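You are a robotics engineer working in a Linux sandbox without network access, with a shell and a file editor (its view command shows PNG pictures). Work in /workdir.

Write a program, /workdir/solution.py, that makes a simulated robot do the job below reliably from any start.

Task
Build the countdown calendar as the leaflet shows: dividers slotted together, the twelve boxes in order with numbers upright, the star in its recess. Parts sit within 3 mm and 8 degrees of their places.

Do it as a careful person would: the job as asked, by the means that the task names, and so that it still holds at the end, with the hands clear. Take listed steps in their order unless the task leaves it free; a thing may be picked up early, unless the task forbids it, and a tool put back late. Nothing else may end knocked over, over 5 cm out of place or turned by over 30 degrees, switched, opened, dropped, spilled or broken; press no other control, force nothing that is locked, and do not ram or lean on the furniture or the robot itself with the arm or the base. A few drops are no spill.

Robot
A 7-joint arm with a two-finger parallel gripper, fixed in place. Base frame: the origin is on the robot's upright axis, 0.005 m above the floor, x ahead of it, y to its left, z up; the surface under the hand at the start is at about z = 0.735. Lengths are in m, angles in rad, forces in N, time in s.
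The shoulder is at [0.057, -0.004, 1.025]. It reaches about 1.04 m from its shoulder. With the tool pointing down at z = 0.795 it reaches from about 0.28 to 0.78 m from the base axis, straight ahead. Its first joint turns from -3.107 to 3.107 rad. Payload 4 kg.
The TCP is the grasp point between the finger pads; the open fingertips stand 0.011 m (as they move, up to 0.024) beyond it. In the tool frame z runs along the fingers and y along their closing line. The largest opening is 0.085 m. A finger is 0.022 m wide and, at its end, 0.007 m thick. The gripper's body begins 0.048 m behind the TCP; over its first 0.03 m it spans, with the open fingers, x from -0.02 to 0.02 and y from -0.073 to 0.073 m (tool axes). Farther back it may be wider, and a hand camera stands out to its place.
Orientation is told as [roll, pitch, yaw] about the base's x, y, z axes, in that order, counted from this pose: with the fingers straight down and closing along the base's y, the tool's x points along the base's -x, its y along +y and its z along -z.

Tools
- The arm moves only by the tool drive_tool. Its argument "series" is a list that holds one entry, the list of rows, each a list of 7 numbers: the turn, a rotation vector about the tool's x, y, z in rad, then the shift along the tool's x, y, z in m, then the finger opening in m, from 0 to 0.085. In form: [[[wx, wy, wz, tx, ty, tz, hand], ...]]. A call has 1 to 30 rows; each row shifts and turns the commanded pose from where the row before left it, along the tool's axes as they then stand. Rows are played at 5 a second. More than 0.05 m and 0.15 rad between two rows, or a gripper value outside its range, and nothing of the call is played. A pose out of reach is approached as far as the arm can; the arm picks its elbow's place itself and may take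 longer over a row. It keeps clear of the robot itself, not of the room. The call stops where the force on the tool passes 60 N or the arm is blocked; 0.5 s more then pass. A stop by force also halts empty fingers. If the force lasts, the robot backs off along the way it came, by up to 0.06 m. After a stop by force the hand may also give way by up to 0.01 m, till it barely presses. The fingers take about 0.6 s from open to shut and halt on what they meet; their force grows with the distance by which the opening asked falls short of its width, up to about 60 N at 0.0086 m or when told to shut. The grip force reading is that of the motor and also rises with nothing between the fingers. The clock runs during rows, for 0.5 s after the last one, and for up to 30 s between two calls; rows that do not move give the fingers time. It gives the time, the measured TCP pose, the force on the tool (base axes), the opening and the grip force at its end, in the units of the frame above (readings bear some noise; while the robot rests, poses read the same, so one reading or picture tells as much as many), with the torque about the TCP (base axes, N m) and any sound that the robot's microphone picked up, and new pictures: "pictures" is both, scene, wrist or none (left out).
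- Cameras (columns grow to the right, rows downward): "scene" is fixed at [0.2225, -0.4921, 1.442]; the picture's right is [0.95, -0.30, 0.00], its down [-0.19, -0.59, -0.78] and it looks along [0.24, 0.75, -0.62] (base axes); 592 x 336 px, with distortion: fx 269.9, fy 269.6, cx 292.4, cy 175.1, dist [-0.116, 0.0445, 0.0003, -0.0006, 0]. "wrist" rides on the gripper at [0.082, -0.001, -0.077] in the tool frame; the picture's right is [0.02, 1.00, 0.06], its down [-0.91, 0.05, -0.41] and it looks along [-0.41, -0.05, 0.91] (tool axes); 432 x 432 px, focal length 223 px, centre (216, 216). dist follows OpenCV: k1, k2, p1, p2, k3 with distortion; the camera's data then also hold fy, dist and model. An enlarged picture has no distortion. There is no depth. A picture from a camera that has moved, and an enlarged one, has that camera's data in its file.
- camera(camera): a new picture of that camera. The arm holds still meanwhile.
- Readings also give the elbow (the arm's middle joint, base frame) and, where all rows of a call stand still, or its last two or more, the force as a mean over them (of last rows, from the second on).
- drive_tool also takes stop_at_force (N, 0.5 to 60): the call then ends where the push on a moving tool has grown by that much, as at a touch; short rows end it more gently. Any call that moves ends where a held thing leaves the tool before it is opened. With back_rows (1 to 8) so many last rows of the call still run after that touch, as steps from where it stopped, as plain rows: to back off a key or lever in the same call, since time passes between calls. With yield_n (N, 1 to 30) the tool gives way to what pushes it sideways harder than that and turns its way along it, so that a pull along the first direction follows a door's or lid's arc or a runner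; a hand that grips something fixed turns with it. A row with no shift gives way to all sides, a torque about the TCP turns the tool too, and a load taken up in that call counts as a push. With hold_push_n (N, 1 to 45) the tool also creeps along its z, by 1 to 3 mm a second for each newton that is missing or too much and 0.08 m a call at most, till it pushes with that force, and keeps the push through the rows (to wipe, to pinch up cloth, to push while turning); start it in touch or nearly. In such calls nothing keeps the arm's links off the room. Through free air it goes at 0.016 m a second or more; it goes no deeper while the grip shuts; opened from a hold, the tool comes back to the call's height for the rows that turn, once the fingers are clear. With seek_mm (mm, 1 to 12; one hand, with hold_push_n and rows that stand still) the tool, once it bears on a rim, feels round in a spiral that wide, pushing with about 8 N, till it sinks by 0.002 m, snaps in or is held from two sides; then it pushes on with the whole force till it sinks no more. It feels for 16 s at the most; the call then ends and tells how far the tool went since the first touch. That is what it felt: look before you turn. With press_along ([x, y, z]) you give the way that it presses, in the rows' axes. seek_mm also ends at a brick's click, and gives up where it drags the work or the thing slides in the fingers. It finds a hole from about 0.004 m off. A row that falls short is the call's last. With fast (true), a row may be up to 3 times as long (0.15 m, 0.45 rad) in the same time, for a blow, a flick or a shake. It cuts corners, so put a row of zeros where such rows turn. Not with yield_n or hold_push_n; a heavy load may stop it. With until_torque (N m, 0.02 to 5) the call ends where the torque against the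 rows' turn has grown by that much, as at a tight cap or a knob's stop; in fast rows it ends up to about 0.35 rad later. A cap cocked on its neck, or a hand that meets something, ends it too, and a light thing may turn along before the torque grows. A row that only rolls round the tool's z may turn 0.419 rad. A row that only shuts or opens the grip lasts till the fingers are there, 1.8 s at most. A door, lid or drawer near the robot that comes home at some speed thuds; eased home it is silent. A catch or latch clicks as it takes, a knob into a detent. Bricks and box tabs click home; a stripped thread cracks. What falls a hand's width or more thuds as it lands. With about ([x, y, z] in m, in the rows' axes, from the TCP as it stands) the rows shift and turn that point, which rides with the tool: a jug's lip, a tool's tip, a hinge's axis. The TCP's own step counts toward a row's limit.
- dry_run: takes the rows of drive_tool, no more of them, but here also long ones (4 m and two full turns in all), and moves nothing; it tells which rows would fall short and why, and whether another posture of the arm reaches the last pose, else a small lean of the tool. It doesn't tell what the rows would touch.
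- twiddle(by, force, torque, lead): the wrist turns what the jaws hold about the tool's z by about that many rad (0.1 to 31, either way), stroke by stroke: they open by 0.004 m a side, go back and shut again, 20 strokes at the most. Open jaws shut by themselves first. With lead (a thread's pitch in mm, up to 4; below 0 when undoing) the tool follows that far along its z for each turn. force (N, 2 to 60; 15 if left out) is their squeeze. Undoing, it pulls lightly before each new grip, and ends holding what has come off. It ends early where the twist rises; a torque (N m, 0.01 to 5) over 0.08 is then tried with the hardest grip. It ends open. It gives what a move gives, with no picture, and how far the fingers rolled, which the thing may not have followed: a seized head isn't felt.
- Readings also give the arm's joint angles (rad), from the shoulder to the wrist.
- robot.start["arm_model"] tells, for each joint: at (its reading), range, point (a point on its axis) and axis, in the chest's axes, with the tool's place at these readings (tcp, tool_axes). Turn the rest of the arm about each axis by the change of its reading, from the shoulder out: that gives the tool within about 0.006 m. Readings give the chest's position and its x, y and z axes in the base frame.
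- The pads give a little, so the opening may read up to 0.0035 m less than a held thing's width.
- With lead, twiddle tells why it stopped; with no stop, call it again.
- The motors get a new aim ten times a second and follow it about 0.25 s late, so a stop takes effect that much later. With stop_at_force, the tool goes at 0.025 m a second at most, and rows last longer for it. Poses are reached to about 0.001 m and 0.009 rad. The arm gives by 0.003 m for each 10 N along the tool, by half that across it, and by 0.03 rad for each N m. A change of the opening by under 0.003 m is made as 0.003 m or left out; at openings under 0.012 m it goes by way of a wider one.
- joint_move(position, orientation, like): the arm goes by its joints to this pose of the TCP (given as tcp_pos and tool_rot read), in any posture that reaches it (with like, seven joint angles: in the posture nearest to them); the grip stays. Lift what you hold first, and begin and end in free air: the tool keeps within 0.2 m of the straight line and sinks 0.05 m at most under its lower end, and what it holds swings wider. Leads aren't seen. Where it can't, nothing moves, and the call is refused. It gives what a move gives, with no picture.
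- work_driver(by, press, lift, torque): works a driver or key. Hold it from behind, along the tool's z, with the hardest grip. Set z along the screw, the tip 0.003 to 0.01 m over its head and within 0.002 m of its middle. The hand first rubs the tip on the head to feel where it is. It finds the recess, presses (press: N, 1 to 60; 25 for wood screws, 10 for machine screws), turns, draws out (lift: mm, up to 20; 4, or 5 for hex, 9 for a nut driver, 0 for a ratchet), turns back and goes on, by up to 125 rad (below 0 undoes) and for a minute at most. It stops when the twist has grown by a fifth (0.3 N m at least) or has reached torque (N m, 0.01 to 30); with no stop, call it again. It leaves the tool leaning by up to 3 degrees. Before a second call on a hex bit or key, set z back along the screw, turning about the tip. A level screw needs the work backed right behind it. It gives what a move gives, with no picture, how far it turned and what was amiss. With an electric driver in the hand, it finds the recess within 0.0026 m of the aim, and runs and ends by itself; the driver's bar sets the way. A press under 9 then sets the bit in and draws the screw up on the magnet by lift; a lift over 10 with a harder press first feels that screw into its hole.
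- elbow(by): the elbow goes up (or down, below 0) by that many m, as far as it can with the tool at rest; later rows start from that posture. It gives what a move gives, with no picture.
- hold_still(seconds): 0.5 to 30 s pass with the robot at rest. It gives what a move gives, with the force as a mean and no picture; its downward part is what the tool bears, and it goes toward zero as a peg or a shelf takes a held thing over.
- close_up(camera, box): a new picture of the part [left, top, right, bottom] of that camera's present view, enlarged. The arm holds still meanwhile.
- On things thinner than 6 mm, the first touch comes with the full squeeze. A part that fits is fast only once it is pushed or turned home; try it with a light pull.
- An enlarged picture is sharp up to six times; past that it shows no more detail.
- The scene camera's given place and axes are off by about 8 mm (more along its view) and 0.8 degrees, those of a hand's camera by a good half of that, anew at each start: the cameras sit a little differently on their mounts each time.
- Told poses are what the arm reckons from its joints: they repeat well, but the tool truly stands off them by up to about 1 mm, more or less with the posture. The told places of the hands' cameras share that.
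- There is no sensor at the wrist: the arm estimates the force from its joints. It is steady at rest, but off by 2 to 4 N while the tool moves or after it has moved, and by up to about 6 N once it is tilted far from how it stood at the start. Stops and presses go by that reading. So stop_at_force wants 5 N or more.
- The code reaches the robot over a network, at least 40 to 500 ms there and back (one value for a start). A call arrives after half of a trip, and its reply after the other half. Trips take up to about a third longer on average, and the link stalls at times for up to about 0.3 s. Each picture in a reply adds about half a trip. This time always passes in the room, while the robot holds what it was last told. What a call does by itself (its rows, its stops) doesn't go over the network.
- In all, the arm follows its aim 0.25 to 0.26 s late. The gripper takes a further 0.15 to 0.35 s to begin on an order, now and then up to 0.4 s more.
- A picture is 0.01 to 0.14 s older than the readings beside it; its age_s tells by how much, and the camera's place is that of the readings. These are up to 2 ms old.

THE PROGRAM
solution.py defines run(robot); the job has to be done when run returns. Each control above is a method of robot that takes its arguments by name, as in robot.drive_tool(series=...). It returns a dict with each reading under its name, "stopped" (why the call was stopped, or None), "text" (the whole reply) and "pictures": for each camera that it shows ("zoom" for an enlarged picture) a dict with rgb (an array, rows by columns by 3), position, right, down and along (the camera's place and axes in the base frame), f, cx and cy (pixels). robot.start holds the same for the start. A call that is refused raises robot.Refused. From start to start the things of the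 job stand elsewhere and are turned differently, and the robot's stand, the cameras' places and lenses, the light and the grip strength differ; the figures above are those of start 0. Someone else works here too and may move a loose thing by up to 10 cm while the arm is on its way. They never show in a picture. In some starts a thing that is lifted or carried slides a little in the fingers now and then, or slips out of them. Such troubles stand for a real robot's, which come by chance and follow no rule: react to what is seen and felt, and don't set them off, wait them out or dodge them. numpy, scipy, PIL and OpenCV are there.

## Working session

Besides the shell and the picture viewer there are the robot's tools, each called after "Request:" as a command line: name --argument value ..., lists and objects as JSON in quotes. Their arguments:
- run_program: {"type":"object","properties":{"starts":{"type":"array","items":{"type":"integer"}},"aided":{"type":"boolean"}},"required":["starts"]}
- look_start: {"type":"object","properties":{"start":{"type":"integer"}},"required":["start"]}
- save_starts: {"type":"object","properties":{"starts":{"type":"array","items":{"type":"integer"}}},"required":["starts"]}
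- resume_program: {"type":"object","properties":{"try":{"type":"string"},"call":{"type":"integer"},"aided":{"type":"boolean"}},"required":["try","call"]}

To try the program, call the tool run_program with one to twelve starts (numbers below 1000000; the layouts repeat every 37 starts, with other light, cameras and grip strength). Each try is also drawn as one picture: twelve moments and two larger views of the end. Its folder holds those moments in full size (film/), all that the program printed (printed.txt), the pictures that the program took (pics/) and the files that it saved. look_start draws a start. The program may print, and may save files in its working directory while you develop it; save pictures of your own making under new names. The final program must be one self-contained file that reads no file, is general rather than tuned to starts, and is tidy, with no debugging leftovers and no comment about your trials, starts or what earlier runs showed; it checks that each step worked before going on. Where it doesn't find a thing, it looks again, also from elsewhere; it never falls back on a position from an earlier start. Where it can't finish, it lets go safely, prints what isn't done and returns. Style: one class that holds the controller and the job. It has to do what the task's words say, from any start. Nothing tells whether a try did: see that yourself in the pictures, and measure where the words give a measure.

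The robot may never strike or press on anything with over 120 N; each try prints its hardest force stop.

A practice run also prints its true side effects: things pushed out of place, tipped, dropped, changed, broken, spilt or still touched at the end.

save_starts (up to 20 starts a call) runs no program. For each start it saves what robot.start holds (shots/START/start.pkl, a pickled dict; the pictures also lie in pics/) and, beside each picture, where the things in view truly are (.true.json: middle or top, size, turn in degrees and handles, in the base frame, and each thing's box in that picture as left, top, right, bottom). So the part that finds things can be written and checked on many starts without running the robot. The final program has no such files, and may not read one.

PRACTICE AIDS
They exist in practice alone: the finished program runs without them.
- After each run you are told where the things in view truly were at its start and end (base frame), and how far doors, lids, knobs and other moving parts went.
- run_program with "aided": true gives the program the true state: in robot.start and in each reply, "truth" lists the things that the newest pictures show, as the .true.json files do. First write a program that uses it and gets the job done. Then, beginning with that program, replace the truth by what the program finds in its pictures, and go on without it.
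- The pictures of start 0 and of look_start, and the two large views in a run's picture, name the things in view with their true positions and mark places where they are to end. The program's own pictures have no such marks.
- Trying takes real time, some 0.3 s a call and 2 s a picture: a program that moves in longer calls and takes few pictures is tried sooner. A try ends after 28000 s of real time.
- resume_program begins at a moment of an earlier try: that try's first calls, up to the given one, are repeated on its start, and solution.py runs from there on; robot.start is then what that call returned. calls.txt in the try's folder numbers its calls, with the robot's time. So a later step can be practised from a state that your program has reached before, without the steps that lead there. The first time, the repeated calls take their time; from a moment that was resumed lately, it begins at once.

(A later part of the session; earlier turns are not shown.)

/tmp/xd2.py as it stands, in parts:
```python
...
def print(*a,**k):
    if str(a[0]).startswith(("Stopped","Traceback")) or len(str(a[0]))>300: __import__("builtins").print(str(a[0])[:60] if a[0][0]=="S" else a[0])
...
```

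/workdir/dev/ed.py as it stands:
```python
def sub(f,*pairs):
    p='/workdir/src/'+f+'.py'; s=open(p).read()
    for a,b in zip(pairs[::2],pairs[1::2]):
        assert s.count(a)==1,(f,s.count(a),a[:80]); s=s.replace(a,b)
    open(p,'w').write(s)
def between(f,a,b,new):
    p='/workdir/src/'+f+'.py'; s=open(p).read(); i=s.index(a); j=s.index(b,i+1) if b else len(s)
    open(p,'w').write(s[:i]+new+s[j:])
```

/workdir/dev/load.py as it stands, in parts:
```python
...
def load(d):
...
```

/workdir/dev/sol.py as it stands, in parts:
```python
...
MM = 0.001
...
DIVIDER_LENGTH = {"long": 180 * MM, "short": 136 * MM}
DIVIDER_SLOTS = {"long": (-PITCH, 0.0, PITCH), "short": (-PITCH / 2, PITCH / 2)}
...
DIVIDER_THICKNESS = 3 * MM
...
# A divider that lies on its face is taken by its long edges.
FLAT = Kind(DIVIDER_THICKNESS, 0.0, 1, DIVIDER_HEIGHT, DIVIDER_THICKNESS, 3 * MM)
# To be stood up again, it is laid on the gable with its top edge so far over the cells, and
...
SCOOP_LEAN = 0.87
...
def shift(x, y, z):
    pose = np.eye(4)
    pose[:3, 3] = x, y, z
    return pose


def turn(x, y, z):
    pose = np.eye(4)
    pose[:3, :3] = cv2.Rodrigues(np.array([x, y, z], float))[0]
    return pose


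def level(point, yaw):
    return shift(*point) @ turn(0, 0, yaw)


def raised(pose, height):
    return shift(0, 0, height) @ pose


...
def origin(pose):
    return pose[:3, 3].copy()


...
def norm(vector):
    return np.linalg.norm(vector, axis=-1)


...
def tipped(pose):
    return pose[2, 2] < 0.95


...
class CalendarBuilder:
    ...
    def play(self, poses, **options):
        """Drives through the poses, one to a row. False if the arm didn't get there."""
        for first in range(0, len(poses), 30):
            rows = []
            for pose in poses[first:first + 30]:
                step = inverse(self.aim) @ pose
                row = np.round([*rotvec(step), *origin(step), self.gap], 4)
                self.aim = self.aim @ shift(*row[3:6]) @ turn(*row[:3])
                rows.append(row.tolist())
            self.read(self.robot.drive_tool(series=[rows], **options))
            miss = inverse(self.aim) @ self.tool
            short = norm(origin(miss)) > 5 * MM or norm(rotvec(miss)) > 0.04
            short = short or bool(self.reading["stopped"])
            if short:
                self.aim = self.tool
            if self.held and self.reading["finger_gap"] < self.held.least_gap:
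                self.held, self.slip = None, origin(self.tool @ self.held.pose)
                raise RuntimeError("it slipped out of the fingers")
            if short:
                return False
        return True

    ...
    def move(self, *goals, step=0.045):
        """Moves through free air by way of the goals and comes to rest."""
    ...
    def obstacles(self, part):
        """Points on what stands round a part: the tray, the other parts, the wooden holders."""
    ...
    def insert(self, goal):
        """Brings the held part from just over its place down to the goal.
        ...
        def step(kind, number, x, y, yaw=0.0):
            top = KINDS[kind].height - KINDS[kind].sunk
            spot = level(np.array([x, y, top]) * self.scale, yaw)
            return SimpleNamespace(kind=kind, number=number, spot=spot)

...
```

```bash
cd /workdir && cat src/g_job.py
```

```text
    # ------------------------------------------------------------ taking a part

    def handle(self, part):
        """What the fingers take a part by: the kind of grip, the pose of its top and its width."""
        kind, pose = KINDS[part.kind], part.pose
        slope = np.arctan2(pose[2, 2], abs(pose[2, 1]))
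        if part.kind not in DIVIDER_LENGTH or slope > 0.7:
            return kind, pose, kind.width * self.scale
        if slope < -0.7:
            return kind, self.upended(part.kind, pose), kind.width * self.scale
        height, thickness = DIVIDER_HEIGHT * self.scale, DIVIDER_THICKNESS * self.scale
        rise, run = abs(np.sin(slope)), np.cos(slope)
        middle = pose @ level([0, 0, -height / 2], np.pi * (pose[2, 1] < 0))
        top = thickness - (height * rise + thickness * run) / 2
        return (FLAT, middle @ turn(slope - np.pi / 2, 0, 0) @ shift(0, 0, top),
                height * run + thickness * rise)

    def grips(self, part, kind, top):
        """Ways to hold a part: the hand's offset, how deep it bites and what speaks against it."""
        if part.kind == "star":
            return [(turn(0, 0, yaw) @ level([0, 2.4 * MM * self.scale, 0], flip), 1.0, 0.0)
                    for yaw in np.radians(range(0, 360, 72)) for flip in (0, np.pi)]
        if part.kind == "box":
            pitches = (-0.8, -0.4, 0, 0.4, 0.8, 1.1, 1.3) if tipped(part.pose) else (0,)
            return [(turn(0, 0, yaw) @ turn(0, pitch, 0) @ shift(-5 * MM * np.sign(pitch), 0, 0),
                     1.0, pitch ** 2)
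                    for yaw, pitch in product(np.radians(range(0, 360, 15)), pitches)]
        ways = [(0, 0, 1)]
        _, run, rise = part.pose[:3, 2] @ top[:3, :3]
        slant = turn(np.clip(rise * run, -0.15, 0.15), 0, 0)
        if kind is not FLAT:
            ways += [(0, pitch, 1) for pitch in (-0.5, -0.3, -0.15, 0.15, 0.3, 0.5)]
            ways += [(0, 0, 0.45)] + [(-0.3, 0, 0.6), (0.3, 0, 0.6)] * int(tipped(part.pose))
        end = DIVIDER_LENGTH[part.kind] * self.scale / 2 - (1 if tipped(part.pose) else 16) * MM
        count = 12 if kind is FLAT else 3
        return [(slant @ level([share * end, 0, 0], flip) @ turn(roll, pitch, 0), bite,
                 (share != 0 or pitch != 0 or bite < 1) + abs(share) / 4 + abs(pitch) + 1 - bite)
                for flip, share, (roll, pitch, bite)
                in product((0, np.pi), np.arange(-count, count + 1) / count, ways)]

    def obstacles(self, part):
        """Points on what stands round a part: the tray, the other parts, the wooden holders."""
        points = [place(self.tray, self.models["tray"].points)]
        points += [self.points_of(other) for other in self.others()]
        if part.kind in DIVIDER_LENGTH and tipped(part.pose):
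            _, top, width = self.handle(part)
            rails = grid(0.1, 0.1, 2 * MM).reshape(-1, 3) + [*top[:2, 3], self.mat + HOLDER_HEIGHT]
            beside = abs(place(inverse(top), rails)[:, 1]) > width / 2 + 2 * MM
            wooden = [wood(sample(view.rgb, project(view, rails))) > 0.5 for view in part.views]
            points.append(rails[np.all([beside, ~self.over_tray(rails), *wooden], 0)])
        return np.concatenate(points)

    @staticmethod
    def crowding(tool, gap, obstacles):
        """By how many millimetres the open fingers come too near to the obstacles."""
        x, y, z = place(inverse(tool), obstacles).T
        behind = fingertip(gap) - z
        outer = gap / 2 + np.interp(behind, [4 * MM, 7 * MM], [7 * MM, 13 * MM])
        clearance = np.max([abs(x) - 11 * MM, abs(y) - outer, -behind], 0).min()
        return max(0.0, 1.5 - clearance / MM)

    def strain(self, tool):
        """What speaks against a tool pose: the wrist's range, the leaflet, things on the table."""
        twist = abs(twist_of(tool))
        inward = -tool[:2, 2] @ unit(wrist_of(tool)[:2])
        hand = place(inverse(self.tray) @ tool, HAND)
        return (0.1 * twist ** 2 + 10 * max(0, twist - 2.5) + 10 * max(0, inward - 0.15)
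                + 20 * max(0, hand[:2, 1].mean() - 0.19) + 200 * max(0, 0.012 - hand[:, 2].min()))

    def hold_for(self, pose, target, symmetry):
        """Of the target's turns, the best one for a part that is so held, and its cost."""
        options = []
        for angle in np.arange(symmetry) * 2 * np.pi / symmetry:
            turned = target @ turn(0, 0, angle)
            tool = raised(turned, 0.04) @ inverse(pose)
            cost = self.strain(tool) + 300 * max(0, norm(wrist_of(tool)) - FULL_REACH)
            options.append((cost + 0.1 * abs(twist_of(tool) - twist_of(self.aim)), turned, cost))
        return min(options, key=lambda option: option[0])[1:]

    def plan_grasp(self, part, target):
        """The best tool pose and opening for taking the part to the target."""
        kind, top, width = self.handle(part)
        obstacles = self.obstacles(part)
        tips = rectangle(11 * MM, width / 2 + 7 * MM, fingertip(width))
        options = []
        for grip, bite, cost in self.grips(part, kind, top):
            depth = kind.bite * bite * self.scale
            centre = top @ shift(0, 0, -depth / 2) @ grip
            upright = centre @ shift(0, 0, fingertip(width) - depth / 2) @ DOWN
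            tool = leaned(upright, origin(centre), FULL_REACH)
            dip = -depth - place(inverse(top) @ tool, tips)[:, 2].min()
            tool = shift(*top[:3, 2] * dip) @ tool
            cost += self.strain(tool) + 25 * abs(rotvec(inverse(upright) @ tool)[0])
            cost += 2 * (1 + tool[2, 2])
            if not tipped(part.pose):
                cost += min(2, self.hold_for(inverse(tool) @ top, target, kind.symmetry)[1])
            for step in inverse(tool) @ self.misses:
                cost += 3 * (norm(origin(step)) < 12 * MM and abs(step[1, 1]) > 0.9)
            for room, squeezed in ((8 * MM, 0), (4 * MM, 0.6)):
                crowding = self.crowding(tool, width + room, obstacles)
                options.append((cost + squeezed + crowding, tool, width + room))
        cost, tool, gap = min(options, key=lambda option: option[0])
        log("grasp", cost, twist_of(tool), p6(inverse(top) @ tool @ DOWN), gap, self.crowding(tool, gap, obstacles))  #DEV
        return tool, gap

    def reach(self, grasp, tolerance):
        self.ease(grasp)
        if norm(origin(self.tool) - origin(grasp)) > tolerance:
            raise RuntimeError("something is in the fingers' way")

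    def close_on(self, part, kind, top, width):
        """Shuts the fingers on a part whose top lies between them, and notes how they hold it."""
        gap = self.grip(width - kind.squeeze)
        log("gripped", (gap - width) * 1000, self.reading["grasp_force"], self.reading["force"], p6(inverse(top) @ self.tool @ DOWN))  #DEV
        least_gap = self.gap + 1.2 * MM
        if not least_gap < gap < width + 4 * MM:
            raise RuntimeError("the fingers missed it")
        pose = inverse(self.tool) @ top
        centre = np.array([0, 0, fingertip(gap) - kind.bite / 2])
        for axis in (2, 0) if part.kind in DIVIDER_LENGTH else (2,):
            line = pose[:3, axis]
            pose = turned_about(pose, centre, np.cross(line, unit(line * [1, 0, 1])))
        if part.kind != "star":
            pose[1, 3] = 0
        self.held = SimpleNamespace(part=part, kind=kind, pose=pose, width=width, least_gap=least_gap,
                                    upright=kind is not FLAT and part.pose[:3, 2] @ top[:3, 2] > 0)

    def take(self, part, target):
        """Grips the part and lifts it a little."""
        kind, top, width = self.handle(part)
        grasp, self.gap = self.plan_grasp(part, target)
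        self.misses = np.append(self.misses, [grasp], 0)
        near = 25 * MM if tipped(part.pose) else kind.bite + 6 * MM
        self.travel(leaned(grasp @ shift(0, 0, -0.05), origin(top), FULL_REACH),
                    grasp @ shift(0, 0, -near))
        if kind is FLAT:
            # The fingertips feel for the ground and then close just clear of it.
            self.reach(raised(grasp, -2.5 * MM), 5.5 * MM)
            log("ground", (self.tool[2, 3] - grasp[2, 3]) * 1000, (self.aim[2, 3] - grasp[2, 3]) * 1000, self.reading["force"])  #DEV
            self.move(raised(self.aim, self.tool[2, 3] - self.aim[2, 3] + 1.5 * MM))
        else:
            self.reach(grasp, 2 * MM)
            if self.tool[2, 3] < grasp[2, 3] - MM:
                self.move(raised(self.aim, 1.2 * MM))
        self.close_on(part, kind, top, width)
        if not self.move(raised(self.aim, 12 * MM), step=6.5 * MM):
            raise RuntimeError("it is stuck")
        self.misses = self.misses[:-1]

    def overhangs(self, part):
        """Whether a divider lies on the gable with its top edge over the cells."""
        kind, top, _ = self.handle(part)
        off = inverse(self.bench(part, kind)) @ top
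        return (kind is FLAT and abs(part.pose[2, 2]) < 0.12 and norm(rotvec(off)) < 0.12
                and (abs(origin(off)) < [10 * MM, 2.5 * MM, 2 * MM]).all())

    def scoop(self, part):
        """Raises an overhanging divider's top edge with one finger, pinches it and stands it up."""
        height, thickness = DIVIDER_HEIGHT * self.scale, DIVIDER_THICKNESS * self.scale
        bite, self.gap = 9 * MM, 20 * MM
        top = self.handle(part)[1]
        hinge = level([*top[:2, 3], self.tray[2, 3]], yaw_of(top)) @ shift(0, height / 2, 0)
        flip = sideways(yaw_of(top), origin(top)) - yaw_of(top)
        pad = level([0, self.gap / 2, fingertip(self.gap) - bite], flip) @ DOWN
        arc = [hinge @ shift(0, -height * np.cos(angle), height * np.sin(angle))
               @ turn(SCOOP_LEAN, 0, 0) @ pad for angle in np.linspace(0, 1.4 - SCOOP_LEAN, 10)]
        under = raised(arc[0], -2.5 * MM)
        self.travel(under @ shift(0, 0, -0.05), under @ shift(0, 0, -0.02))
        self.reach(under, 4 * MM)
        log("under", p6(inverse(under) @ self.tool), self.reading["force"])  #DEV
        self.play(arc)
        if _STATE.get("peek"): self.picture(origin(top), 0.05)  #DEV
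        pose = arc[-1] @ shift(0, 0, fingertip(thickness) - bite) @ DOWN @ turn(0, 0, -flip)
        self.close_on(part, KINDS[part.kind], pose, thickness)
        if _STATE.get("peek"): self.picture(origin(top), 0.05)  #DEV
        self.move(raised(hinge, height + 6 * MM) @ inverse(self.held.pose))
        self.regrip(raised(hinge, height))

    def check_hold(self, doubt=0.15 * MM):
        """Measures how the part sits in the fingers; doubt is that along a divider."""
        held, model = self.held, self.models[self.held.part.kind]
        view = self.picture(place(self.tool @ held.pose, model.points), 8 * MM)
        slack, slides = [2 * MM, 0.5 * MM, 2 * MM, 0.01, 0.03, 0.03], (0, 4 * MM, 8 * MM)
        if held.part.kind in DIVIDER_LENGTH:
            slack, slides = [doubt, 0.5 * MM, 0.5 * MM, 0.003, 0.002, 0.01], (0,)
        fits = [fit([view], model, raised(view.tool @ held.pose, -slide), slack, 3 * MM + doubt,
                    view.tool @ shift(0, 0, 18 * MM)) for slide in slides]
        found = best_of(fits)
        pose = inverse(view.tool) @ found.pose
        log("hold", found.score, len(found.met), (origin(pose) - origin(held.pose)) * 1000, np.degrees(rotvec(pose @ inverse(held.pose))), origin(pose) * 1000)  #DEV
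        _STATE.setdefault("hold", []).append((len(_VIEWS) - 1, held.part.kind, held.pose, pose))  #DEV
        if found.score > 0.5:
            held.pose = pose

    def held_well(self, target):
        """Whether the part can go to the target as it is held."""
        kind, pose = self.held.kind, self.held.pose
        bite = fingertip(self.held.width) - pose[2, 3]
        return (self.held.upright and norm(tilt_of(DOWN @ pose)) < 0.1
                and abs(pose[0, 3]) < 6 * MM and bite > 0.55 * kind.bite
                and self.hold_for(pose, target, kind.symmetry)[1] < 2.5)

    # ------------------------------------------------------------ placing a part

    def let_go(self):
        width, self.held = self.held.width, None
        self.grip(width + 4 * MM)

    def withdraw(self):
        self.move(self.aim, self.aim @ shift(0, 0, -0.03), step=8 * MM)

    def bench(self, part, kind):
        """Where a part's top is when it is set down on the gable."""
        x, y = PITCH, TRAY_INNER[1] + 19 * MM
        if kind is FLAT:
            x, y = 0, TRAY_INNER[1] + DIVIDER_HEIGHT / 2 - OVERHANG
        elif part.kind in DIVIDER_LENGTH:
            x, y = 0, TRAY_OUTER[1]
        return self.tray @ shift(*np.array([x, y, kind.height]) * self.scale)

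    def over_bench(self):
        """Carries the held part over the gable and gives the pose in which to set it down."""
        held, part = self.held, self.held.part
        target = self.bench(part, held.kind)
        symmetry = held.kind.symmetry if part.kind in DIVIDER_LENGTH else 24
        if symmetry == 2 and not held.upright:
            height = DIVIDER_HEIGHT * self.scale
            target = (target @ shift(0, 0.6 * height, MM - height) @ turn(SCOOP_LEAN, 0, 0)
                      @ shift(0, 0, height))
        target = self.hold_for(held.pose, target, symmetry)[0]
        self.travel(raised(target, 18 * MM) @ inverse(held.pose))
        if part.kind not in DIVIDER_LENGTH:
            self.check_hold()
        return target

    def set_down(self, target):
        """Lowers the held part to the target, or until it touches, and lets go."""
        held, part = self.held, self.held.part
        self.ease(raised(target, -0.5 * MM) @ inverse(held.pose), 6, 1.5 * MM)
        log("set down", p6(inverse(target) @ self.tool @ held.pose), self.reading["force"], self.reading["joint angles"])  #DEV
        self.let_go()
        part.pose = target
        if held.kind is FLAT:
            edge = np.array([0, DIVIDER_HEIGHT, DIVIDER_THICKNESS]) * self.scale / 2
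            part.pose = target @ shift(*-edge) @ turn(np.pi / 2, 0, 0)

    def regrip(self, target):
        """Stands the held divider at the target and slides the opened fingers to its middle."""
        held = self.held
        flip = np.pi * (held.pose[0, 0] > 0)
        self.set_down(target)
        depth = fingertip(held.width) - held.kind.bite * self.scale
        self.reach(target @ level([0, 0, depth], flip) @ DOWN, 3 * MM)
        self.close_on(held.part, held.kind, target, held.width)
        self.check_hold(3 * MM)

    def settle(self, goal, tolerance):
        """Goes to the goal until the hand's turn about the vertical is right."""
        for _ in range(8):
            self.move(goal @ turn(0, 0, 0.02), goal)
            if abs(rotvec(inverse(goal) @ self.tool)[2]) < tolerance:
                return

    def feel_in(self, start):
        """Presses lightly from a pose in touch and feels round until the part sinks."""
        along = (start @ self.held.pose)[:3, 0]
        across = np.cross(UP, along)
        if self.held.part.kind in DIVIDER_LENGTH:
            path = [(0, 0), (0, 1.1), (0, -1.1), (1, -1.3), (1, 1.3), (-1, 1.3), (-1, -1.3),
                    (0, -2.2), (0, 2.2)]
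        else:
            path = [(0, 0), *ring(1.3, 7)[:, :2], *ring(2.2, 10)[:, :2]]
        for x, y in path:
            pose = shift(*(x * along + y * across - 2 * UP) * MM) @ start
            self.play([pose] * 2)
            log("feel", round(x, 1), round(y, 1), (origin(self.tool) - origin(pose)) * 1000, self.reading["force"], self.reading["wrist_torque"])  #DEV
            if self.tool[2, 3] - pose[2, 3] < 0.8 * MM:
                return True
        return False

    def insert(self, goal):
        """Brings the held part from just over its place down to the goal.

        The camera sees a held divider edge-on and can't tell how far it has slid down in the
        fingers, so it is lowered slowly and may be home before the hand is.
        """
        kind, divider = self.held.kind, self.held.part.kind in DIVIDER_LENGTH
        doubt, step = (kind.bite, 1.5 * MM) if divider else (2 * MM, 4 * MM)
        self.settle(raised(goal, kind.sunk * self.scale + doubt), 0.002 if divider else 0.005)
        if not divider and not self.feel_in(raised(goal, kind.sunk * self.scale)):
            return False
        for _ in range(4):
            self.ease(raised(self.aim, goal[2, 3] - self.aim[2, 3]), 8, step)
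            log("sunk", (origin(self.tool) - origin(goal)) * 1000, self.reading["force"])  #DEV
            if self.tool[2, 3] - goal[2, 3] < 2 * MM:
                return True
            if not self.feel_in(shift(*origin(self.tool) - origin(goal)) @ goal):
                break
        return self.tool[2, 3] - goal[2, 3] < doubt

    def put(self, target):
        """Puts the held part into its place and lets go. False if it doesn't go in."""
        kind = self.held.kind
        target = self.hold_for(self.held.pose, target, kind.symmetry)[0]
        spot = inverse(self.tray) @ target
        clear = kind.sunk * self.scale + 18 * MM
        self.travel(raised(target, clear) @ inverse(self.held.pose))
        for _ in range(2):
            self.check_hold()
            self.check_tray()
            goal = self.tray @ spot @ inverse(self.held.pose)
            if self.insert(goal):
                self.held.part.pose = self.tray @ spot
                self.let_go()
                return True
            self.move(raised(self.aim, goal[2, 3] + clear - self.aim[2, 3]), step=0.01)
        return False

    # ------------------------------------------------------------ the job

    def leaflet(self):
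        """The leaflet's steps: each part's kind and number, and its place in the tray."""
        def step(kind, number, x, y, yaw=0.0):
            top = KINDS[kind].height - KINDS[kind].sunk
            spot = level(np.array([x, y, top]) * self.scale, yaw)
            return SimpleNamespace(kind=kind, number=number, spot=spot)

        return ([step("long", 0, 0, y * PITCH) for y in (0.5, -0.5)]
                + [step("short", 0, x * PITCH, 0, np.pi / 2) for x in (-1, 1, 0)]
                + [step("box", n + 1, (n % 4 - 1.5) * PITCH, (1 - n // 4) * PITCH)
                   for n in range(12)]
                + [step("star", 0, 0, RECESS_Y)])

    def sits_at(self, part, step):
        off = inverse(self.tray @ step.spot) @ part.pose
        return (norm(origin(off)) < 2.7 * MM and off[2, 2] > np.cos(0.08)
                and abs(wrap(yaw_of(off), 2 * np.pi / KINDS[part.kind].symmetry)) < 0.1)

    def carry(self, part, target):
        """Takes the part to the target or, if it isn't held right for that, to the gable."""
        if self.overhangs(part):
            self.scoop(part)
        else:
            self.take(part, target)
        if part.kind in DIVIDER_LENGTH and self.held.upright and not self.held_well(target):
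            self.regrip(self.over_bench())
        if not (self.held_well(target) and self.put(target)):
            self.set_down(self.over_bench())
        self.withdraw()

    def free_hand(self):
        """Sets down what the hand holds, opens it a little and draws it back."""
        if self.held:
            self.set_down(self.over_bench())
        else:
            self.grip(self.reading["finger_gap"] + 4 * MM)
        self.withdraw()

    def build_in(self, step):
        """Carries a part until it is seen to sit in the step's place, and gives that part."""
        self.misses = np.zeros((0, 4, 4))
        if not any(alike(step, part) for part in self.loose):
            self.survey(0.1, -0.1)
        part = self.unlist(step)
        for _ in range(16):
            target = self.tray @ step.spot
            seen = part and next(filter(None, self.looks_for(part, target)), None)
            if not seen:
                raise RuntimeError("a part is nowhere to be seen")
            part.pose, part.views = seen.pose, seen.views
            if self.sits_at(part, step):
                return part
            if tipped(part.pose) and not self.over_tray(self.points_of(part)).any():
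                self.loose.append(part)
                fallen, part = part, self.unlist(step)
                if part is not fallen:
                    continue
            try:
                self.carry(part, target)
            except RuntimeError as trouble:
                log("TROUBLE", trouble, p6(inverse(self.tray) @ self.tool @ DOWN)); print(len(_REC), end=" ")  #DEV
                print(f"{name_of(part)}: {trouble}")
                self.free_hand()
        raise RuntimeError("a part won't go into its place")

    def build(self):
        """Does the steps that aren't done, in their order."""
        for index, step in enumerate(self.steps):
            if index not in self.placed:
                log("=====", step.kind, step.number)  #DEV
                _STATE.setdefault("lists", {})[index] = _lists(self)  #DEV
                if index >= _STATE.get("until", 99): return  #DEV
                self.placed[index] = self.build_in(step)

    def inspect(self):
        """Looks over the calendar and lists as loose the boxes and the star if not in place."""
        self.stand_over(0, 0.02)
        view = self.picture(place(self.tray, self.models["tray"].points), 0.01)
        for index, part in list(self.placed.items()):
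            if part.kind not in DIVIDER_LENGTH:
                seen = self.measure(part.kind, [view], part.pose)
                off = seen and inverse(part.pose) @ seen.pose
                log("inspect", part.number, seen and (round(seen.score, 2), p6(off)))  #DEV
                if not (seen and alike(seen, part) and norm(off[:2, 3]) < 2 * MM
                        and norm(rotvec(off)) < 0.12):
                    self.loose.append(self.placed.pop(index))

    def run(self):
        try:
            self.calibrate()
            self.steps = self.leaflet()
            self.survey()
            self.build()
            self.inspect()
            self.build()
        except (RuntimeError, self.robot.Refused) as trouble:
            log(_tb.format_exc())  #DEV
            undone = [step for index, step in enumerate(self.steps) if index not in self.placed]
            print(f"Stopped: {trouble}. Not done: {', '.join(map(name_of, undone))}.")
            with suppress(RuntimeError, self.robot.Refused):
                if self.held:
                    self.ease(raised(self.aim, self.mat - self.aim[2, 3]), 6)
                    self.let_go()
                self.withdraw()


def run(robot):
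    CalendarBuilder(robot).run()
```

```bash
cd /workdir && cat dev/hook.py dev/x_drop.py dev/ev.py dev/mkres.py dev/lg.sh dev/ed.py; cat /tmp/x1.py; cat /tmp/peek.py; ls runs | tail -30
```

```text
# ---- dev hook
import pickle as _pk, traceback as _tb, time as _tm
np.set_printoptions(precision=4, suppress=True, linewidth=200)
_LOG = []; _REC = []; _VIEWS = []; _STATE = {}
def log(*a):
    _LOG.append(f"[{len(_REC)}] " + " ".join(f"{x:.4g}" if isinstance(x, (float, np.floating)) else str(x) for x in a))
def p6(T): return np.r_[origin(T) * 1000, np.degrees(rotvec(T))].round(2)
class _Rec:
    def __init__(s, r): s.r = r; s.start = r.start; s.Refused = r.Refused
    def __getattr__(s, n):
        def f(**k):
            o = getattr(s.r, n)(**k)
            q = dict(o); q["pictures"] = {c: {a: b for a, b in p.items() if a != "rgb"} for c, p in o.get("pictures", {}).items()}
            _REC.append((n, k, q))
            if o.get("stopped"): log("STOP", o["stopped"][:90], o.get("force"), o.get("finger_gap"))
            for key in o:
                if key not in _KEYS: log("KEY", key, o[key])
            return o
        return f
_KEYS = {'stopped', 'text', 'clock', 'tcp_pos', 'tool_rot', 'force', 'wrist_torque', 'finger_gap', 'grasp_force', 'joint angles', 'elbow', "joints allow a turn about the tool's z of", 'chest position', 'chest axes', 'pictures', 'taken', 'truth', 'mean force', 'stops so far'}
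class _K(set):
    def __contains__(s, k): return set.__contains__(s, k) or 'times; it has' in k or k.startswith('stopped in')
_KEYS = _K(_KEYS)
_view_of = CalendarBuilder.view_of
def _vo(self, picture, on_hand=True):
    import sys
    v = _view_of(self, picture, on_hand); fr = sys._getframe(1); names = []
    while fr and len(names) < 5: names.append(fr.f_code.co_name); fr = fr.f_back
    v.call = len(_REC)
    _VIEWS.append(dict(call=len(_REC), by=names, f=v.f, told=v.told, camera=v.camera, centre=v.centre, tool=v.tool, gap=self.reading["finger_gap"], fingers=cv2.imencode(".png", v.fingers)[1], sum=int(picture["rgb"].sum())))
    return v
CalendarBuilder.view_of = _vo
def run(robot):
    b = CalendarBuilder(_Rec(robot)); t0 = _tm.time()
    try:
        _main(b)
    except Exception:
        log(_tb.format_exc()); print(_tb.format_exc()[-600:])
    finally:
        log("real time", _tm.time() - t0, "cpu", _tm.process_time())
        open("log.txt", "w").write("\n".join(_LOG) + "\n")
        _pk.dump(dict(rec=_REC, views=_VIEWS, state={k: v for k, v in vars(b).items() if k in ("tray", "scale", "mount", "mount_error", "mat")}, extra=_STATE), open("rec.pkl", "wb"))
def _main(b): b.run()
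def _bare(p): return SimpleNamespace(**{**vars(p), "views": []})
def _lists(b): return dict(loose=[_bare(p) for p in b.loose], placed={k: _bare(p) for k, p in b.placed.items()}, tray=b.tray, call=len(_REC))

# ---- dev: open the fingers by chance while carrying (once per step)
_rng=[None]; _travel=CalendarBuilder.travel; _play=CalendarBuilder.play; _arm=[False]; _done=set()
def print(*a,**k):
    if str(a[0]).startswith(("Stopped","Traceback")) or len(str(a[0]))>300: __import__("builtins").print(str(a[0])[:60] if a[0][0]=="S" else a[0])
def _tr(self,goal,*a,**k):
    if _rng[0] is None: _rng[0]=np.random.default_rng(int(self.robot.start["pictures"]["wrist"]["rgb"].sum()))
    _arm[0]=bool(self.held) and len(self.placed) not in _done and _rng[0].random()<_P[self.held.part.kind]
    if self.held: _done.add(len(self.placed))
    return _travel(self,goal,*a,**k)
def _pl(self,poses,**o):
    if _arm[0] and self.held:
        _arm[0]=False; r=_rng[0]; n=min(len(poses)-2,26)
        k=int(r.integers(0,n)) if r.random()<0.5 else int(r.integers(0,3))
        log("DROP",self.held.part.kind,self.held.part.number,k,n); rows=[]
        for i,pose in enumerate(poses[:k+3]):
            step=inverse(self.aim)@pose; row=np.round([*rotvec(step),*origin(step),self.gap+(0.012 if i>=k else 0)],4)
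            self.aim=self.aim@shift(*row[3:6])@turn(*row[:3]); rows.append(row.tolist())
        self.robot.drive_tool(series=[rows])
        return _play(self,[self.aim]*3)
    return _play(self,poses,**o)
CalendarBuilder.travel=_tr; CalendarBuilder.play=_pl
# ev.py rundirs : one compact line of events per troubled step
import sys,re
def nums(s): return [float(x) for x in re.findall(r'-?\d+\.?\d*(?:e-?\d+)?',s)]
for d in sys.argv[1:]:
    out=[];cur=None
    for l in open(d+'/log.txt'):
        m=re.match(r'\[(\d+)\] (\S+) ?(.*)',l)
        if not m: continue
        c,k,r=m.groups(); v=nums(r)
        if k=='=====': cur=[f"{r}@{c}:"]; out.append(cur)
        elif cur is None: continue
        elif k=='DROP': cur.append('DROP')
        elif k=='TROUBLE': cur.append('!'+[w for w in('slipped','missed','way','get','stuck','') if w in r][0]+c)
        elif k=='look' and 'None' in r: cur.append('none'+c)
        elif k=='fallen': cur.append(f"f{v[0]:.1f}")
        elif k=='ground': cur.append(f"gnd{v[0]:.1f}")
        elif k=='under': cur.append(f"scoop{c}")
        elif k=='gripped': cur.append(f"G{v[1]:.0f}")
        elif k=='set': cur.append(f"set{v[2]:.1f}")
        elif k=='sunk': cur.append(f"in{v[2]:.0f}")
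        elif k in('SHORT','KEY','drag','Traceback'): cur.append(k+c+(':'+r[:14] if k=='KEY' else ''))
    print(d.split('/')[-1],len(out),'steps')
    for s in out:
        if len(s)>4: print('  ',' '.join(s))
# mkres.py rundir call [body.py] -> builds solution.py for resume_program at that call (state restored from the run's files)
import sys,pickle,base64,re,os; sys.path.insert(0,'/workdir/dev')
os.system('/workdir/dev/build.sh dev >/dev/null')
from load import *
d=sys.argv[1]; call=int(sys.argv[2]); R=pickle.load(open(d+'/rec.pkl','rb')); b=builder(R)
opts=dict(a.split('=') for a in sys.argv[3:] if '=' in a); body=[a for a in sys.argv[3:] if '=' not in a]
if 'lists' in R['extra']:
    L=[l for l in R['extra']['lists'].values() if l['call']<=call][-1]
else:
    n=int(opts['step']); b.loose=surveyed(d)
    for i in range(n):
        p=b.unlist(b.steps[i]); p.pose=b.tray@b.steps[i].spot; b.placed[i]=p
    L=dict(loose=b.loose,placed=b.placed,tray=b.tray)
blob=base64.b64encode(pickle.dumps(dict(R['state'],**L))).decode()
open('/tmp/x.py','w').write(f'''
import base64
_OLD=_pk.loads(base64.b64decode("{blob}"))
_STATE.update({ {k:eval(v) for k,v in opts.items()} })
_STATE["until"]=len(_OLD["placed"])+_STATE.get("n",1)
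_init=CalendarBuilder.__init__
def _i(self,robot):
    robot.start=dict(robot.start); robot.start["pictures"]=robot.r.camera(camera="wrist")["pictures"]; _init(self,robot)
    self.__dict__.update(_OLD); self.models={{k:edge_model(k,self.scale) for k in ("tray","long","short","box","star")}}; self.steps=self.leaflet()
    self.gap=robot.start["finger_gap"].__round__(3)
    if _STATE.get("slip",1): self.slip=origin(self.tool)
CalendarBuilder.__init__=_i
def _main(b): b.build()
'''+"".join(open(f).read() for f in body))
os.system('/workdir/dev/build.sh dev /tmp/x.py')
#!/bin/bash
# lg.sh run [from to] : compact log
awk -v a=${2:-0} -v b=${3:-99999} '{n=substr($1,2)+0} n>=a&&n<=b' /workdir/runs/$1/log.txt | grep -v "${X:-] feel\|] tray\|] loose}" | sed -E 's/array//g; s/ +/ /g; s/\[ /[/g; s/-?0\. /0 /g; s/,//g; s/stopped in row ([0-9]+): the force.*commanded po/row \1/' | cut -c1-170
def sub(f,*pairs):
    p='/workdir/src/'+f+'.py'; s=open(p).read()
    for a,b in zip(pairs[::2],pairs[1::2]):
        assert s.count(a)==1,(f,s.count(a),a[:80]); s=s.replace(a,b)
    open(p,'w').write(s)
def between(f,a,b,new):
    p='/workdir/src/'+f+'.py'; s=open(p).read(); i=s.index(a); j=s.index(b,i+1) if b else len(s)
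    open(p,'w').write(s[:i]+new+s[j:])
def _main(b):
    b.calibrate(); b.steps=b.leaflet(); b.survey()
    step=b.steps[2]; part=b.unlist(step); target=b.tray@step.spot
    def look():
        s=next(filter(None,b.looks_for(part,target))); part.pose,part.views=s.pose,s.views
    look(); b.take(part,target); b.held.upright=False; T=shift(*b.tray[:3,1]*0.012)@b.over_bench(); b.move(raised(T,0.015)@inverse(b.held.pose)); b.set_down(T); b.withdraw()
    b.slip=origin(part.pose)
    for pitch,roll,press,push,sq,x in VAR:
        look(); kind,top,width=b.handle(part)
        flip=sideways(yaw_of(top),origin(top))-yaw_of(top)
        ground=level([*top[:2,3],b.tray[2,3]],yaw_of(top))@shift(x*MM,0,0)
        grasp=ground@turn(roll,0,0)@turn(0,0,flip)@turn(0,pitch,0)@shift(-9*MM*np.sign(pitch),0,fingertip(width))@DOWN; b.gap=width+6*MM
        grasp=raised(grasp,b.tray[2,3]-place(grasp,rectangle(11*MM,width/2+7*MM,fingertip(width)))[:,2].min())
        b.travel(raised(grasp,0.02)); b.ease(raised(grasp,-4*MM)); g=b.tool[2,3]
        b.play([raised(b.aim,g-b.aim[2,3]-press*MM)]*2)
        if push: b.gap=width-sq*MM; g0=b.gap; b.gap=width+6*MM; b.play([b.aim]*8,hold_push_n=push); b.gap=g0; b.play([b.aim]*3); b.aim=raised(b.tool,-push*0.7*MM)
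        else: b.grip(width-sq*MM)
        r=b.reading; z2=b.tool[2,3]
        b.play([raised(b.aim,k*2*MM) for k in range(1,5+int(push*0.35+press/2))]); b.play([b.aim]*5); r2=b.reading; z3=b.tool[2,3]
        log("TRY",(pitch,roll,press,push,sq,x),"gnd",round((g-grasp[2,3])*1000,1),"closed",(z2-g)*1000,r["force"][2],round((r["finger_gap"]-width)*1000,1),r["grasp_force"],"lifted",(z3-g)*1000,r2["grasp_force"])
        b.aim=b.tool; b.ease(raised(b.aim,g-z3+0.001)); b.grip(width+5*MM); b.move(raised(b.aim,0.02))
VAR=[(0.4,0,1,0,3,32),(0.8,0,1,0,3,32),(1.0,0,1,0,3,32),(0.8,0,4,0,3,32),(0.15,0,2,0,3,32),(0,-0.025,2,0,3,36),(0,0.02,2,0,3,36),(0,0,10,0,3,36),(0,0,18,0,3,36),(0,0,18,0,6,36),(0,0,2,0,3,36),(0,0,0,10,3,36)]
_co=CalendarBuilder.close_on
def _c(b,part,kind,top,width):
    if kind is not FLAT: return _co(b,part,kind,top,width)
    def peek():
        b.picture(place(b.tool,[0,0,0.02]),0.03); log("g",b.gap,b.reading["finger_gap"],b.reading["grasp_force"],b.reading["force"],p6(inverse(b.tray)@b.tool)[:3],b.reading["clock"])
    peek(); b.grip(width+0.002); peek()
    try: _co(b,part,kind,top,width)
    finally: peek()
CalendarBuilder.close_on=_c
014_start58
014_start69
015_start56
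016_start56
017_start38
017_start39
017_start42
017_start43
017_start44
017_start45
018_start44
019_start40
020_start40
021_start106
021_start78
021_start86
021_start93
021_start95
021_start97
022_start93
023_start93
024_start93
025_start40
025_start44
025_start86
025_start93
026_start40
026_start86
027_start40
027_start86
```

```bash
cd /workdir && cp -r src /tmp/src_ctx5 && cat dev/load.py dev/drops.py dev/t_guess.py dev/show.py dev/show2.py; nproc; grep -h "TROUBLE it slipped" runs/01[1-6]*/log.txt runs/021*/log.txt | head -20
```

```text
import sys,glob,pickle,cv2,numpy as np,json,os
sys.path.insert(0,'/workdir/dev')
import sol
from sol import *
from mont import mont
def load(d):
    R=pickle.load(open(d+'/rec.pkl','rb'))
    files={}
    cache=d+'/sums.json'
    if os.path.exists(cache): files={int(k):v for k,v in json.load(open(cache)).items()}
    else:
        for f in sorted(glob.glob(d+'/pics/*.png')): files[int(cv2.imread(f).sum())]=f
        json.dump(files,open(cache,'w'))
    vs=[]
    for m in R['views']:
        v=V(**m); v.file=files.get(m['sum']); v._fp=v.__dict__.pop('fingers'); vs.append(v)
    return R,vs
class V(SimpleNamespace):
    def __getattr__(s,n):
        if n=='rgb': s.rgb=cv2.imread(s.file)[...,::-1].astype(np.float32); return s.rgb
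        if n=='fingers': s.fingers=cv2.imdecode(s._fp,0); return s.fingers
        raise AttributeError(n)
def bgr(rgb): return np.ascontiguousarray(np.clip(rgb,0,255).astype(np.uint8)[...,::-1])
def draw(v,pts,im=None,col=(255,255,0),z=2):
    if im is None: im=cv2.resize(bgr(v.rgb),None,fx=z,fy=z,interpolation=cv2.INTER_CUBIC)
    for p in project(v,np.atleast_2d(pts)): cv2.circle(im,tuple(np.int32(np.clip(p*z-0.5,-9e3,9e3)*16)),16,col,-1,cv2.LINE_AA,4)
    return im
COL='green white gold pink blue red teal cream yellow purple silver brown'.split()
def truth(k):
    T=[]
    for f in sorted(glob.glob(f'/workdir/shots/{k}/pics/*.true.json')):
        d=json.load(open(f)); L=d if isinstance(d,list) else d.get('things',d)
        for t in L:
            if not any(t['name']==u['name'] and t['centre']==u['centre'] for u in T): T.append(t)
    for t in T:
        if 'countdown box' in t['name']: t['n']=COL.index(t['name'].split()[0])+1
    return T
def builder(R):
    b=CalendarBuilder.__new__(CalendarBuilder); b.__dict__.update(R['state']); b.loose=[]; b.held=None; b.placed={}
    b.models={k:edge_model(k,b.scale) for k in ("tray","long","short","box","star")}
    b.steps=b.leaflet(); b.random=np.random.default_rng(0); b.misses=np.zeros((0,4,4)); b.slip=None
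    return b
def surveyed(d,fresh=False):
    f=d+'/survey.pkl'
    if fresh or not os.path.exists(f):
        R,vs=load(d); b=builder(R); it=iter([v for v in vs if 'survey' in v.by][:15])
        b.stand_over=lambda *a:None; b.picture=lambda *a:next(it); b.survey()
        pickle.dump([sol._bare(p) for p in b.loose],open(f,'wb'))
    return pickle.load(open(f,'rb'))
import sys,re; sys.path.insert(0,'/workdir/dev')
from load import *
def cases(dirs=None):
    out=[]
    for d in dirs or sorted(glob.glob('/workdir/runs/017_start*'))+['/workdir/runs/014_start'+k for k in ('40','56','58','41','48')]:
        R,vs=load(d); b=builder(R); step=None; n=0
        for l in open(d+'/log.txt'):
            m=re.match(r'\[(\d+)\] (=====|DROP) (\w+) (\d+)',l)
            if m: step=(m[3],int(m[4]))
            m=re.match(r'\[(\d+)\] TROUBLE (.*?) \[(.*)\]',l)
            if m and ('slipped' in m[2] or ('014' in d and n==0)):
                n+=1; c=int(m[1]); p=np.array(m[3].split(),float)
                sv=[v for v in vs if c<v.call<c+12 and 'search' in v.by][:3]
                out.append(SimpleNamespace(d=d,b=b,R=R,vs=vs,call=c,kind=step[0],number=step[1],point=place(b.tray,p[:3]*MM),views=sv,name=f"{d[-2:]}:{c} {step[0]}{step[1] or ''}"))
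    return out
def label(im,t):
    cv2.putText(im,t,(4,24),0,0.85,(0,0,0),4); cv2.putText(im,t,(4,24),0,0.85,(255,255,255),2); return im
if __name__=='__main__':
    C=cases(); print(len(C))
    mont([label(bgr(c.views[1].rgb),f"{i} "+c.name) for i,c in enumerate(C)],9,'/workdir/view/m.png',0.5)
import sys,time; sys.path.insert(0,'/workdir/dev')
from drops import *
from multiprocessing import Pool
from itertools import islice
cv2.setNumThreads(1)
C=cases()
def one(i):
    c=C[i]; b=c.b; t=time.time(); L=surveyed(c.d); lost=[p for p in L if alike(p,c)][0]
    b.loose=[p for p in L if p.kind=='box' and p.number>c.number] or L[:1]
    G=list(islice(b.guesses(lost,c.views,c.point),2 if c.kind=='box' else 1))
    if not G: return label(cv2.resize(bgr(c.views[1].rgb),(300,300)),f"{i} none"),f"{i} none"
    txt=f"{i} {c.name} {time.time()-t:.1f}s"; pose=G[0]
    if c.kind in DIVIDER_LENGTH: txt+=" slots %.2f %.2f"%tuple(slot_contrast(c.views,c.kind,w,b.scale) for w in (pose,b.upended(c.kind,pose)))
    v=c.views[1]; e=find_edges(v,b.models[c.kind],pose,3)
    im=draw(v,place(pose,b.models[c.kind].points[e.sought if e else slice(None)]),z=2)
    im=draw(v,place(pose,b.models[c.kind].points[b.models[c.kind].faces==0]),im,(0,0,255))
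    p=project(v,place(pose,[0,0,-0.015]))*2; h=250 if c.kind in DIVIDER_LENGTH else 130
    im=cv2.resize(cv2.getRectSubPix(im,(2*h,2*h),tuple(map(float,np.clip(p,h,864-h)))),(300,300),interpolation=cv2.INTER_AREA)
    return label(im,f"{i} {c.kind[0]}{c.number or ''}"),txt
if __name__=='__main__':
    with Pool(2) as p: p.map(surveyed,sorted({c.d for c in C}),1)
    idx=[int(a) for a in sys.argv[1:]] or [i for i in range(len(C)) if i not in (6,7,8,14,15,16,20,24,26,28,37,38,41)]
    with Pool(2) as p: out=p.map(one,idx,1)
    mont([o[0] for o in out],7,'/workdir/view/m.png',0.9); print("; ".join(o[1] for o in out if 'slots' in o[1]))
# show.py rundir cols scale call [call...]  (calls: a or a-b)
import sys; sys.path.insert(0,'/workdir/dev')
from load import *
R,vs=load(sys.argv[1]); ims=[]
for a in sys.argv[4:]:
    lo,hi=(map(int,a.split('-')) if '-' in a else (int(a),int(a)))
    for v in vs:
        if lo<=v.call<=hi and v.file:
            im=bgr(v.rgb); cv2.putText(im,f"{v.call} {v.by[1]}",(4,16),0,0.55,(0,0,0),3); cv2.putText(im,f"{v.call} {v.by[1]}",(4,16),0,0.55,(255,255,255),1); ims.append(im)
mont(ims,int(sys.argv[2]),'/workdir/view/m.png',float(sys.argv[3]))
# show2.py runprefix cols scale start:call[-call] ...
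import sys; sys.path.insert(0,'/workdir/dev')
from load import *
ims=[]
for a in sys.argv[4:]:
    k,c=a.split(':'); R,vs=load(f'/workdir/runs/{sys.argv[1]}_start{k}')
    for c in c.split(','):
        lo,hi=(map(int,c.split('-')) if '-' in c else (int(c),int(c)))
        for v in vs:
            if lo<=v.call<=hi and v.file:
                im=bgr(v.rgb); t=f"{k}:{v.call} {v.by[1]}"; cv2.putText(im,t,(4,18),0,0.65,(0,0,0),3); cv2.putText(im,t,(4,18),0,0.65,(255,255,255),1); ims.append(im)
mont(ims,int(sys.argv[2]),'/workdir/view/m.png',float(sys.argv[3]))
2
[47] TROUBLE it slipped out of the fingers
[62] TROUBLE it slipped out of the fingers [-152.85  102.46   79.21  -12.05    0.29 -168.72]
[279] TROUBLE it slipped out of the fingers [-106.62  -43.37   77.81   -0.15    0.32  -69.15]
[62] TROUBLE it slipped out of the fingers [-206.32  101.74   79.04    2.04    0.22  -10.24]
[122] TROUBLE it slipped out of the fingers [ 176.06   59.65   78.25    0.22   -0.29 -159.97]
[191] TROUBLE it slipped out of the fingers [ -0.79 102.14  35.45  -0.4    0.12  -0.56]
[207] TROUBLE it slipped out of the fingers [-18.18 103.15  35.25   0.23  -0.12  -0.79]
[223] TROUBLE it slipped out of the fingers [ 17.67 103.73  35.35  -0.    -0.17  -0.67]
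[240] TROUBLE it slipped out of the fingers [35.99 66.32 54.55  0.    0.    0.13]
[256] TROUBLE it slipped out of the fingers [ 0.04 86.72 34.85 -0.11  0.12 -1.25]
[272] TROUBLE it slipped out of the fingers [-17.76  88.19  34.65   0.23   0.17  -1.48]
[288] TROUBLE it slipped out of the fingers [17.72 87.66 35.45 -0.   -0.23 -1.59]
[96] TROUBLE it slipped out of the fingers [ 141.7    34.05   78.97    0.39    0.09 -154.72]
```

```bash
cd /workdir && diff -r src /tmp/src_ctx5 && echo same && python3 - <<'EOF'
import pickle,numpy as np
for d,c in (('014_start56',62),('014_start58',279),('021_start86',122),('021_start93',96),('014_start40',62),('014_start41',279),('014_start48',279)):
    try:
        R=pickle.load(open(f'runs/{d}/rec.pkl','rb'))
    except Exception as e:
        import sys; sys.path.insert(0,'dev'); print(d,e); continue
    if len(R['rec'])<c: continue
    n,k,q=R['rec'][c-1]
    if q.get('stopped'): print(d,c,len(k['series'][0]),q['stopped'][:260])
EOF
```

```text
same
021_start86 122 15 stopped in row 5: the held thing left the tool; the commanded pose is now the measured one
021_start93 96 15 stopped in row 6: the held thing left the tool; the commanded pose is now the measured one
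014_start40 62 28 stopped in row 4: the held thing left the tool; the commanded pose is now the measured one
```

```bash
cd /workdir && python3 - <<'EOF'
import sys; sys.path.insert(0,'dev')
from ed import *
between('g_job','        ways = [(0, 0, 1)]\n','    def obstacles(self',
'''        half = DIVIDER_LENGTH[part.kind] * self.scale / 2
        if kind is FLAT:
            # The hand leans, so that the fingertips' corners get right down to the ground.
            _, run, rise = part.pose[:3, 2] @ top[:3, :3]
            slant = turn(np.clip(rise * run, -0.15, 0.15), 0, 0)
            slots = np.multiply(DIVIDER_SLOTS[part.kind], self.scale)
            spots = [x for x in np.linspace(-1, 1, 25) * (half - 6 * MM)
                     if abs(x - slots).min() > 8 * MM]
            return [(slant @ level([x, 0, 0], flip) @ turn(0, side * pitch, 0)
                     @ shift(-side * 10 * MM, 0, 0), 1.0, 4 * abs(x) + 2 * abs(pitch - 0.45))
                    for x, flip, side, pitch in product(spots, (0, np.pi), (-1, 1), (0.2, 0.45, 0.8))]
        ways = [(0, pitch, 1) for pitch in (-0.5, -0.3, -0.15, 0, 0.15, 0.3, 0.5)]
        ways += [(0, 0, 0.45)] + [(-0.3, 0, 0.6), (0.3, 0, 0.6)] * int(tipped(part.pose))
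        end = half - (1 if tipped(part.pose) else 16) * MM
        return [(level([share * end, 0, 0], flip) @ turn(roll, pitch, 0), bite,
                 (share != 0 or pitch != 0 or bite < 1) + abs(share) / 4 + abs(pitch) + 1 - bite)
                for flip, share, (roll, pitch, bite)
                in product((0, np.pi), np.arange(-3, 4) / 3, ways)]

''')
sub('g_job',
'''                cost += 3 * (norm(origin(step)) < 12 * MM and abs(step[1, 1]) > 0.9)
''','''                cost += 3 * step[1, 1] ** 8 * np.exp(-norm(origin(step)) / (25 * MM))
''',
'''            # The fingertips feel for the ground and then close just clear of it.
''','''            # The fingertips feel for the ground and close in light touch with it.
''',
'''            self.move(raised(self.aim, self.tool[2, 3] - self.aim[2, 3] + 1.5 * MM))
''','''            self.play([raised(self.aim, -MM)] * 2)
''',
'np.linspace(0, 1.4 - SCOOP_LEAN, 10)','np.linspace(0, 1.28 - SCOOP_LEAN, 6)')
sub('a_head','DIVIDER_HEIGHT, DIVIDER_THICKNESS, 3 * MM)','DIVIDER_HEIGHT, DIVIDER_THICKNESS, 5 * MM)')
sub('e_control',
'''                self.held, self.slip = None, origin(self.tool @ self.held.pose)
''','''                row = np.argmin([norm(origin(pose) - origin(self.tool)) for pose in poses])
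                self.held, self.slip = None, origin(poses[max(0, row - 1)] @ self.held.pose)
''')
EOF
grep -n "least_gap" src/*.py
```

```text
src/e_control.py:46:            if self.held and self.reading["finger_gap"] < self.held.least_gap:
src/g_job.py:122:        least_gap = self.gap + 1.2 * MM
src/g_job.py:123:        if not least_gap < gap < width + 4 * MM:
src/g_job.py:132:        self.held = SimpleNamespace(part=part, kind=kind, pose=pose, width=width, least_gap=least_gap,
```

```bash
cd /workdir && for r in "021_start86 118 128" "021_start93 92 104"; do set -- $r; echo == $1; dev/lg.sh $1 $2 $3; done; python3 dev/ev.py runs/021* | cut -c1-420
```

```text
== 021_start86
[120] gripped 0.05751 15.1 [0.2 0.7 1.1] [0.25 0.23 7.54 0 -0.18 179.9 ]
[122] STOP stopped in row 5: the held thing left the tool; the commanded pose is now the measured one [0.5 1.0 0.6] 0
[122] TROUBLE it slipped out of the fingers [176.06 59.65 78.25 0.22 -0.29 -159.97]
[124] grasp 0.171 -1.308 [0 0 7.71 0 0 180 ] 0.01084 0
== 021_start93
[94] gripped 0.005306 79.7 [-0.4 0.9 1.5] [-0.73 0.09 8.2 -0.11 0 0.01]
[96] STOP stopped in row 6: the held thing left the tool; the commanded pose is now the measured one [-0.9 0.4 1.5] 0
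[96] TROUBLE it slipped out of the fingers [141.7 34.05 78.97 0.39 0.09 -154.72]
[98] grasp 0.1702 -1.3 [0 0 7.98 0 0 0 ] 0.01079 0
[104] fallen 0.3549 [189.44 38.36 -18.65 -1.9 99.5 -147.98]
021_start106 2 steps
   long 0@61: G63 KEY70:out of reach,  SHORT70 KEY71:out of reach,  SHORT71 KEY72:out of reach,  SHORT72 !get72 KEY73:out of reach,  SHORT73 KEY74:out of reach,  SHORT74 KEY75:out of reach,  SHORT75 Traceback75
021_start78 19 steps
   long 0@64: G49 set-0.0 G49 in27 in0
   box 2@172: G10 set-0.2 G12 in0
   star 0@361: G16 set-0.7 G16 in1
021_start86 4 steps
   long 0@62: G15 set-0.1 G15 in27 in0
   short 0@113: G15 !slipped122 f0.3 !way136 !way144 G5 set0.8 G16 set3.5 G16 !missed171 none177 f0.7 G3 !slipped191 f0.6 G4 !slipped207 f0.6 G4 !slipped223 f0.6 G4 !slipped240 f0.7 G4 !slipped256 f0.7 G5 !slipped272 f0.6 G4 !slipped288 Traceback290
021_start93 3 steps
   long 0@61: G80 set-0.1 G81 in0
   short 0@87: G80 !slipped96 f0.4 G0 !missed111 G1 !missed120 !way128 !way136 G45 !missed145 none151 f0.5 KEY164:stops so far 1 G0 !missed164 KEY165:stops so far 1 KEY166:stops so far 1 KEY167:stops so far 1 KEY169:stops so far 1 none170 KEY171:stops so far 1 KEY173:stops so far 1 KEY175:stops so far 1 f0.4 KEY177:stops so far 1 KEY179:stops so far 1 KEY181:stops so far 1 KEY182:stops so far 1 !way182 KEY183:stops s
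021_start95 2 steps
   long 0@39: G75 in0 G75 in0
   long 0@77: G74 KEY86:out of reach,  SHORT86 KEY87:out of reach,  SHORT87 KEY88:out of reach,  SHORT88 !get88 KEY89:out of reach,  SHORT89 KEY90:out of reach,  SHORT90 KEY91:out of reach,  SHORT91 Traceback91
021_start97 18 steps
```

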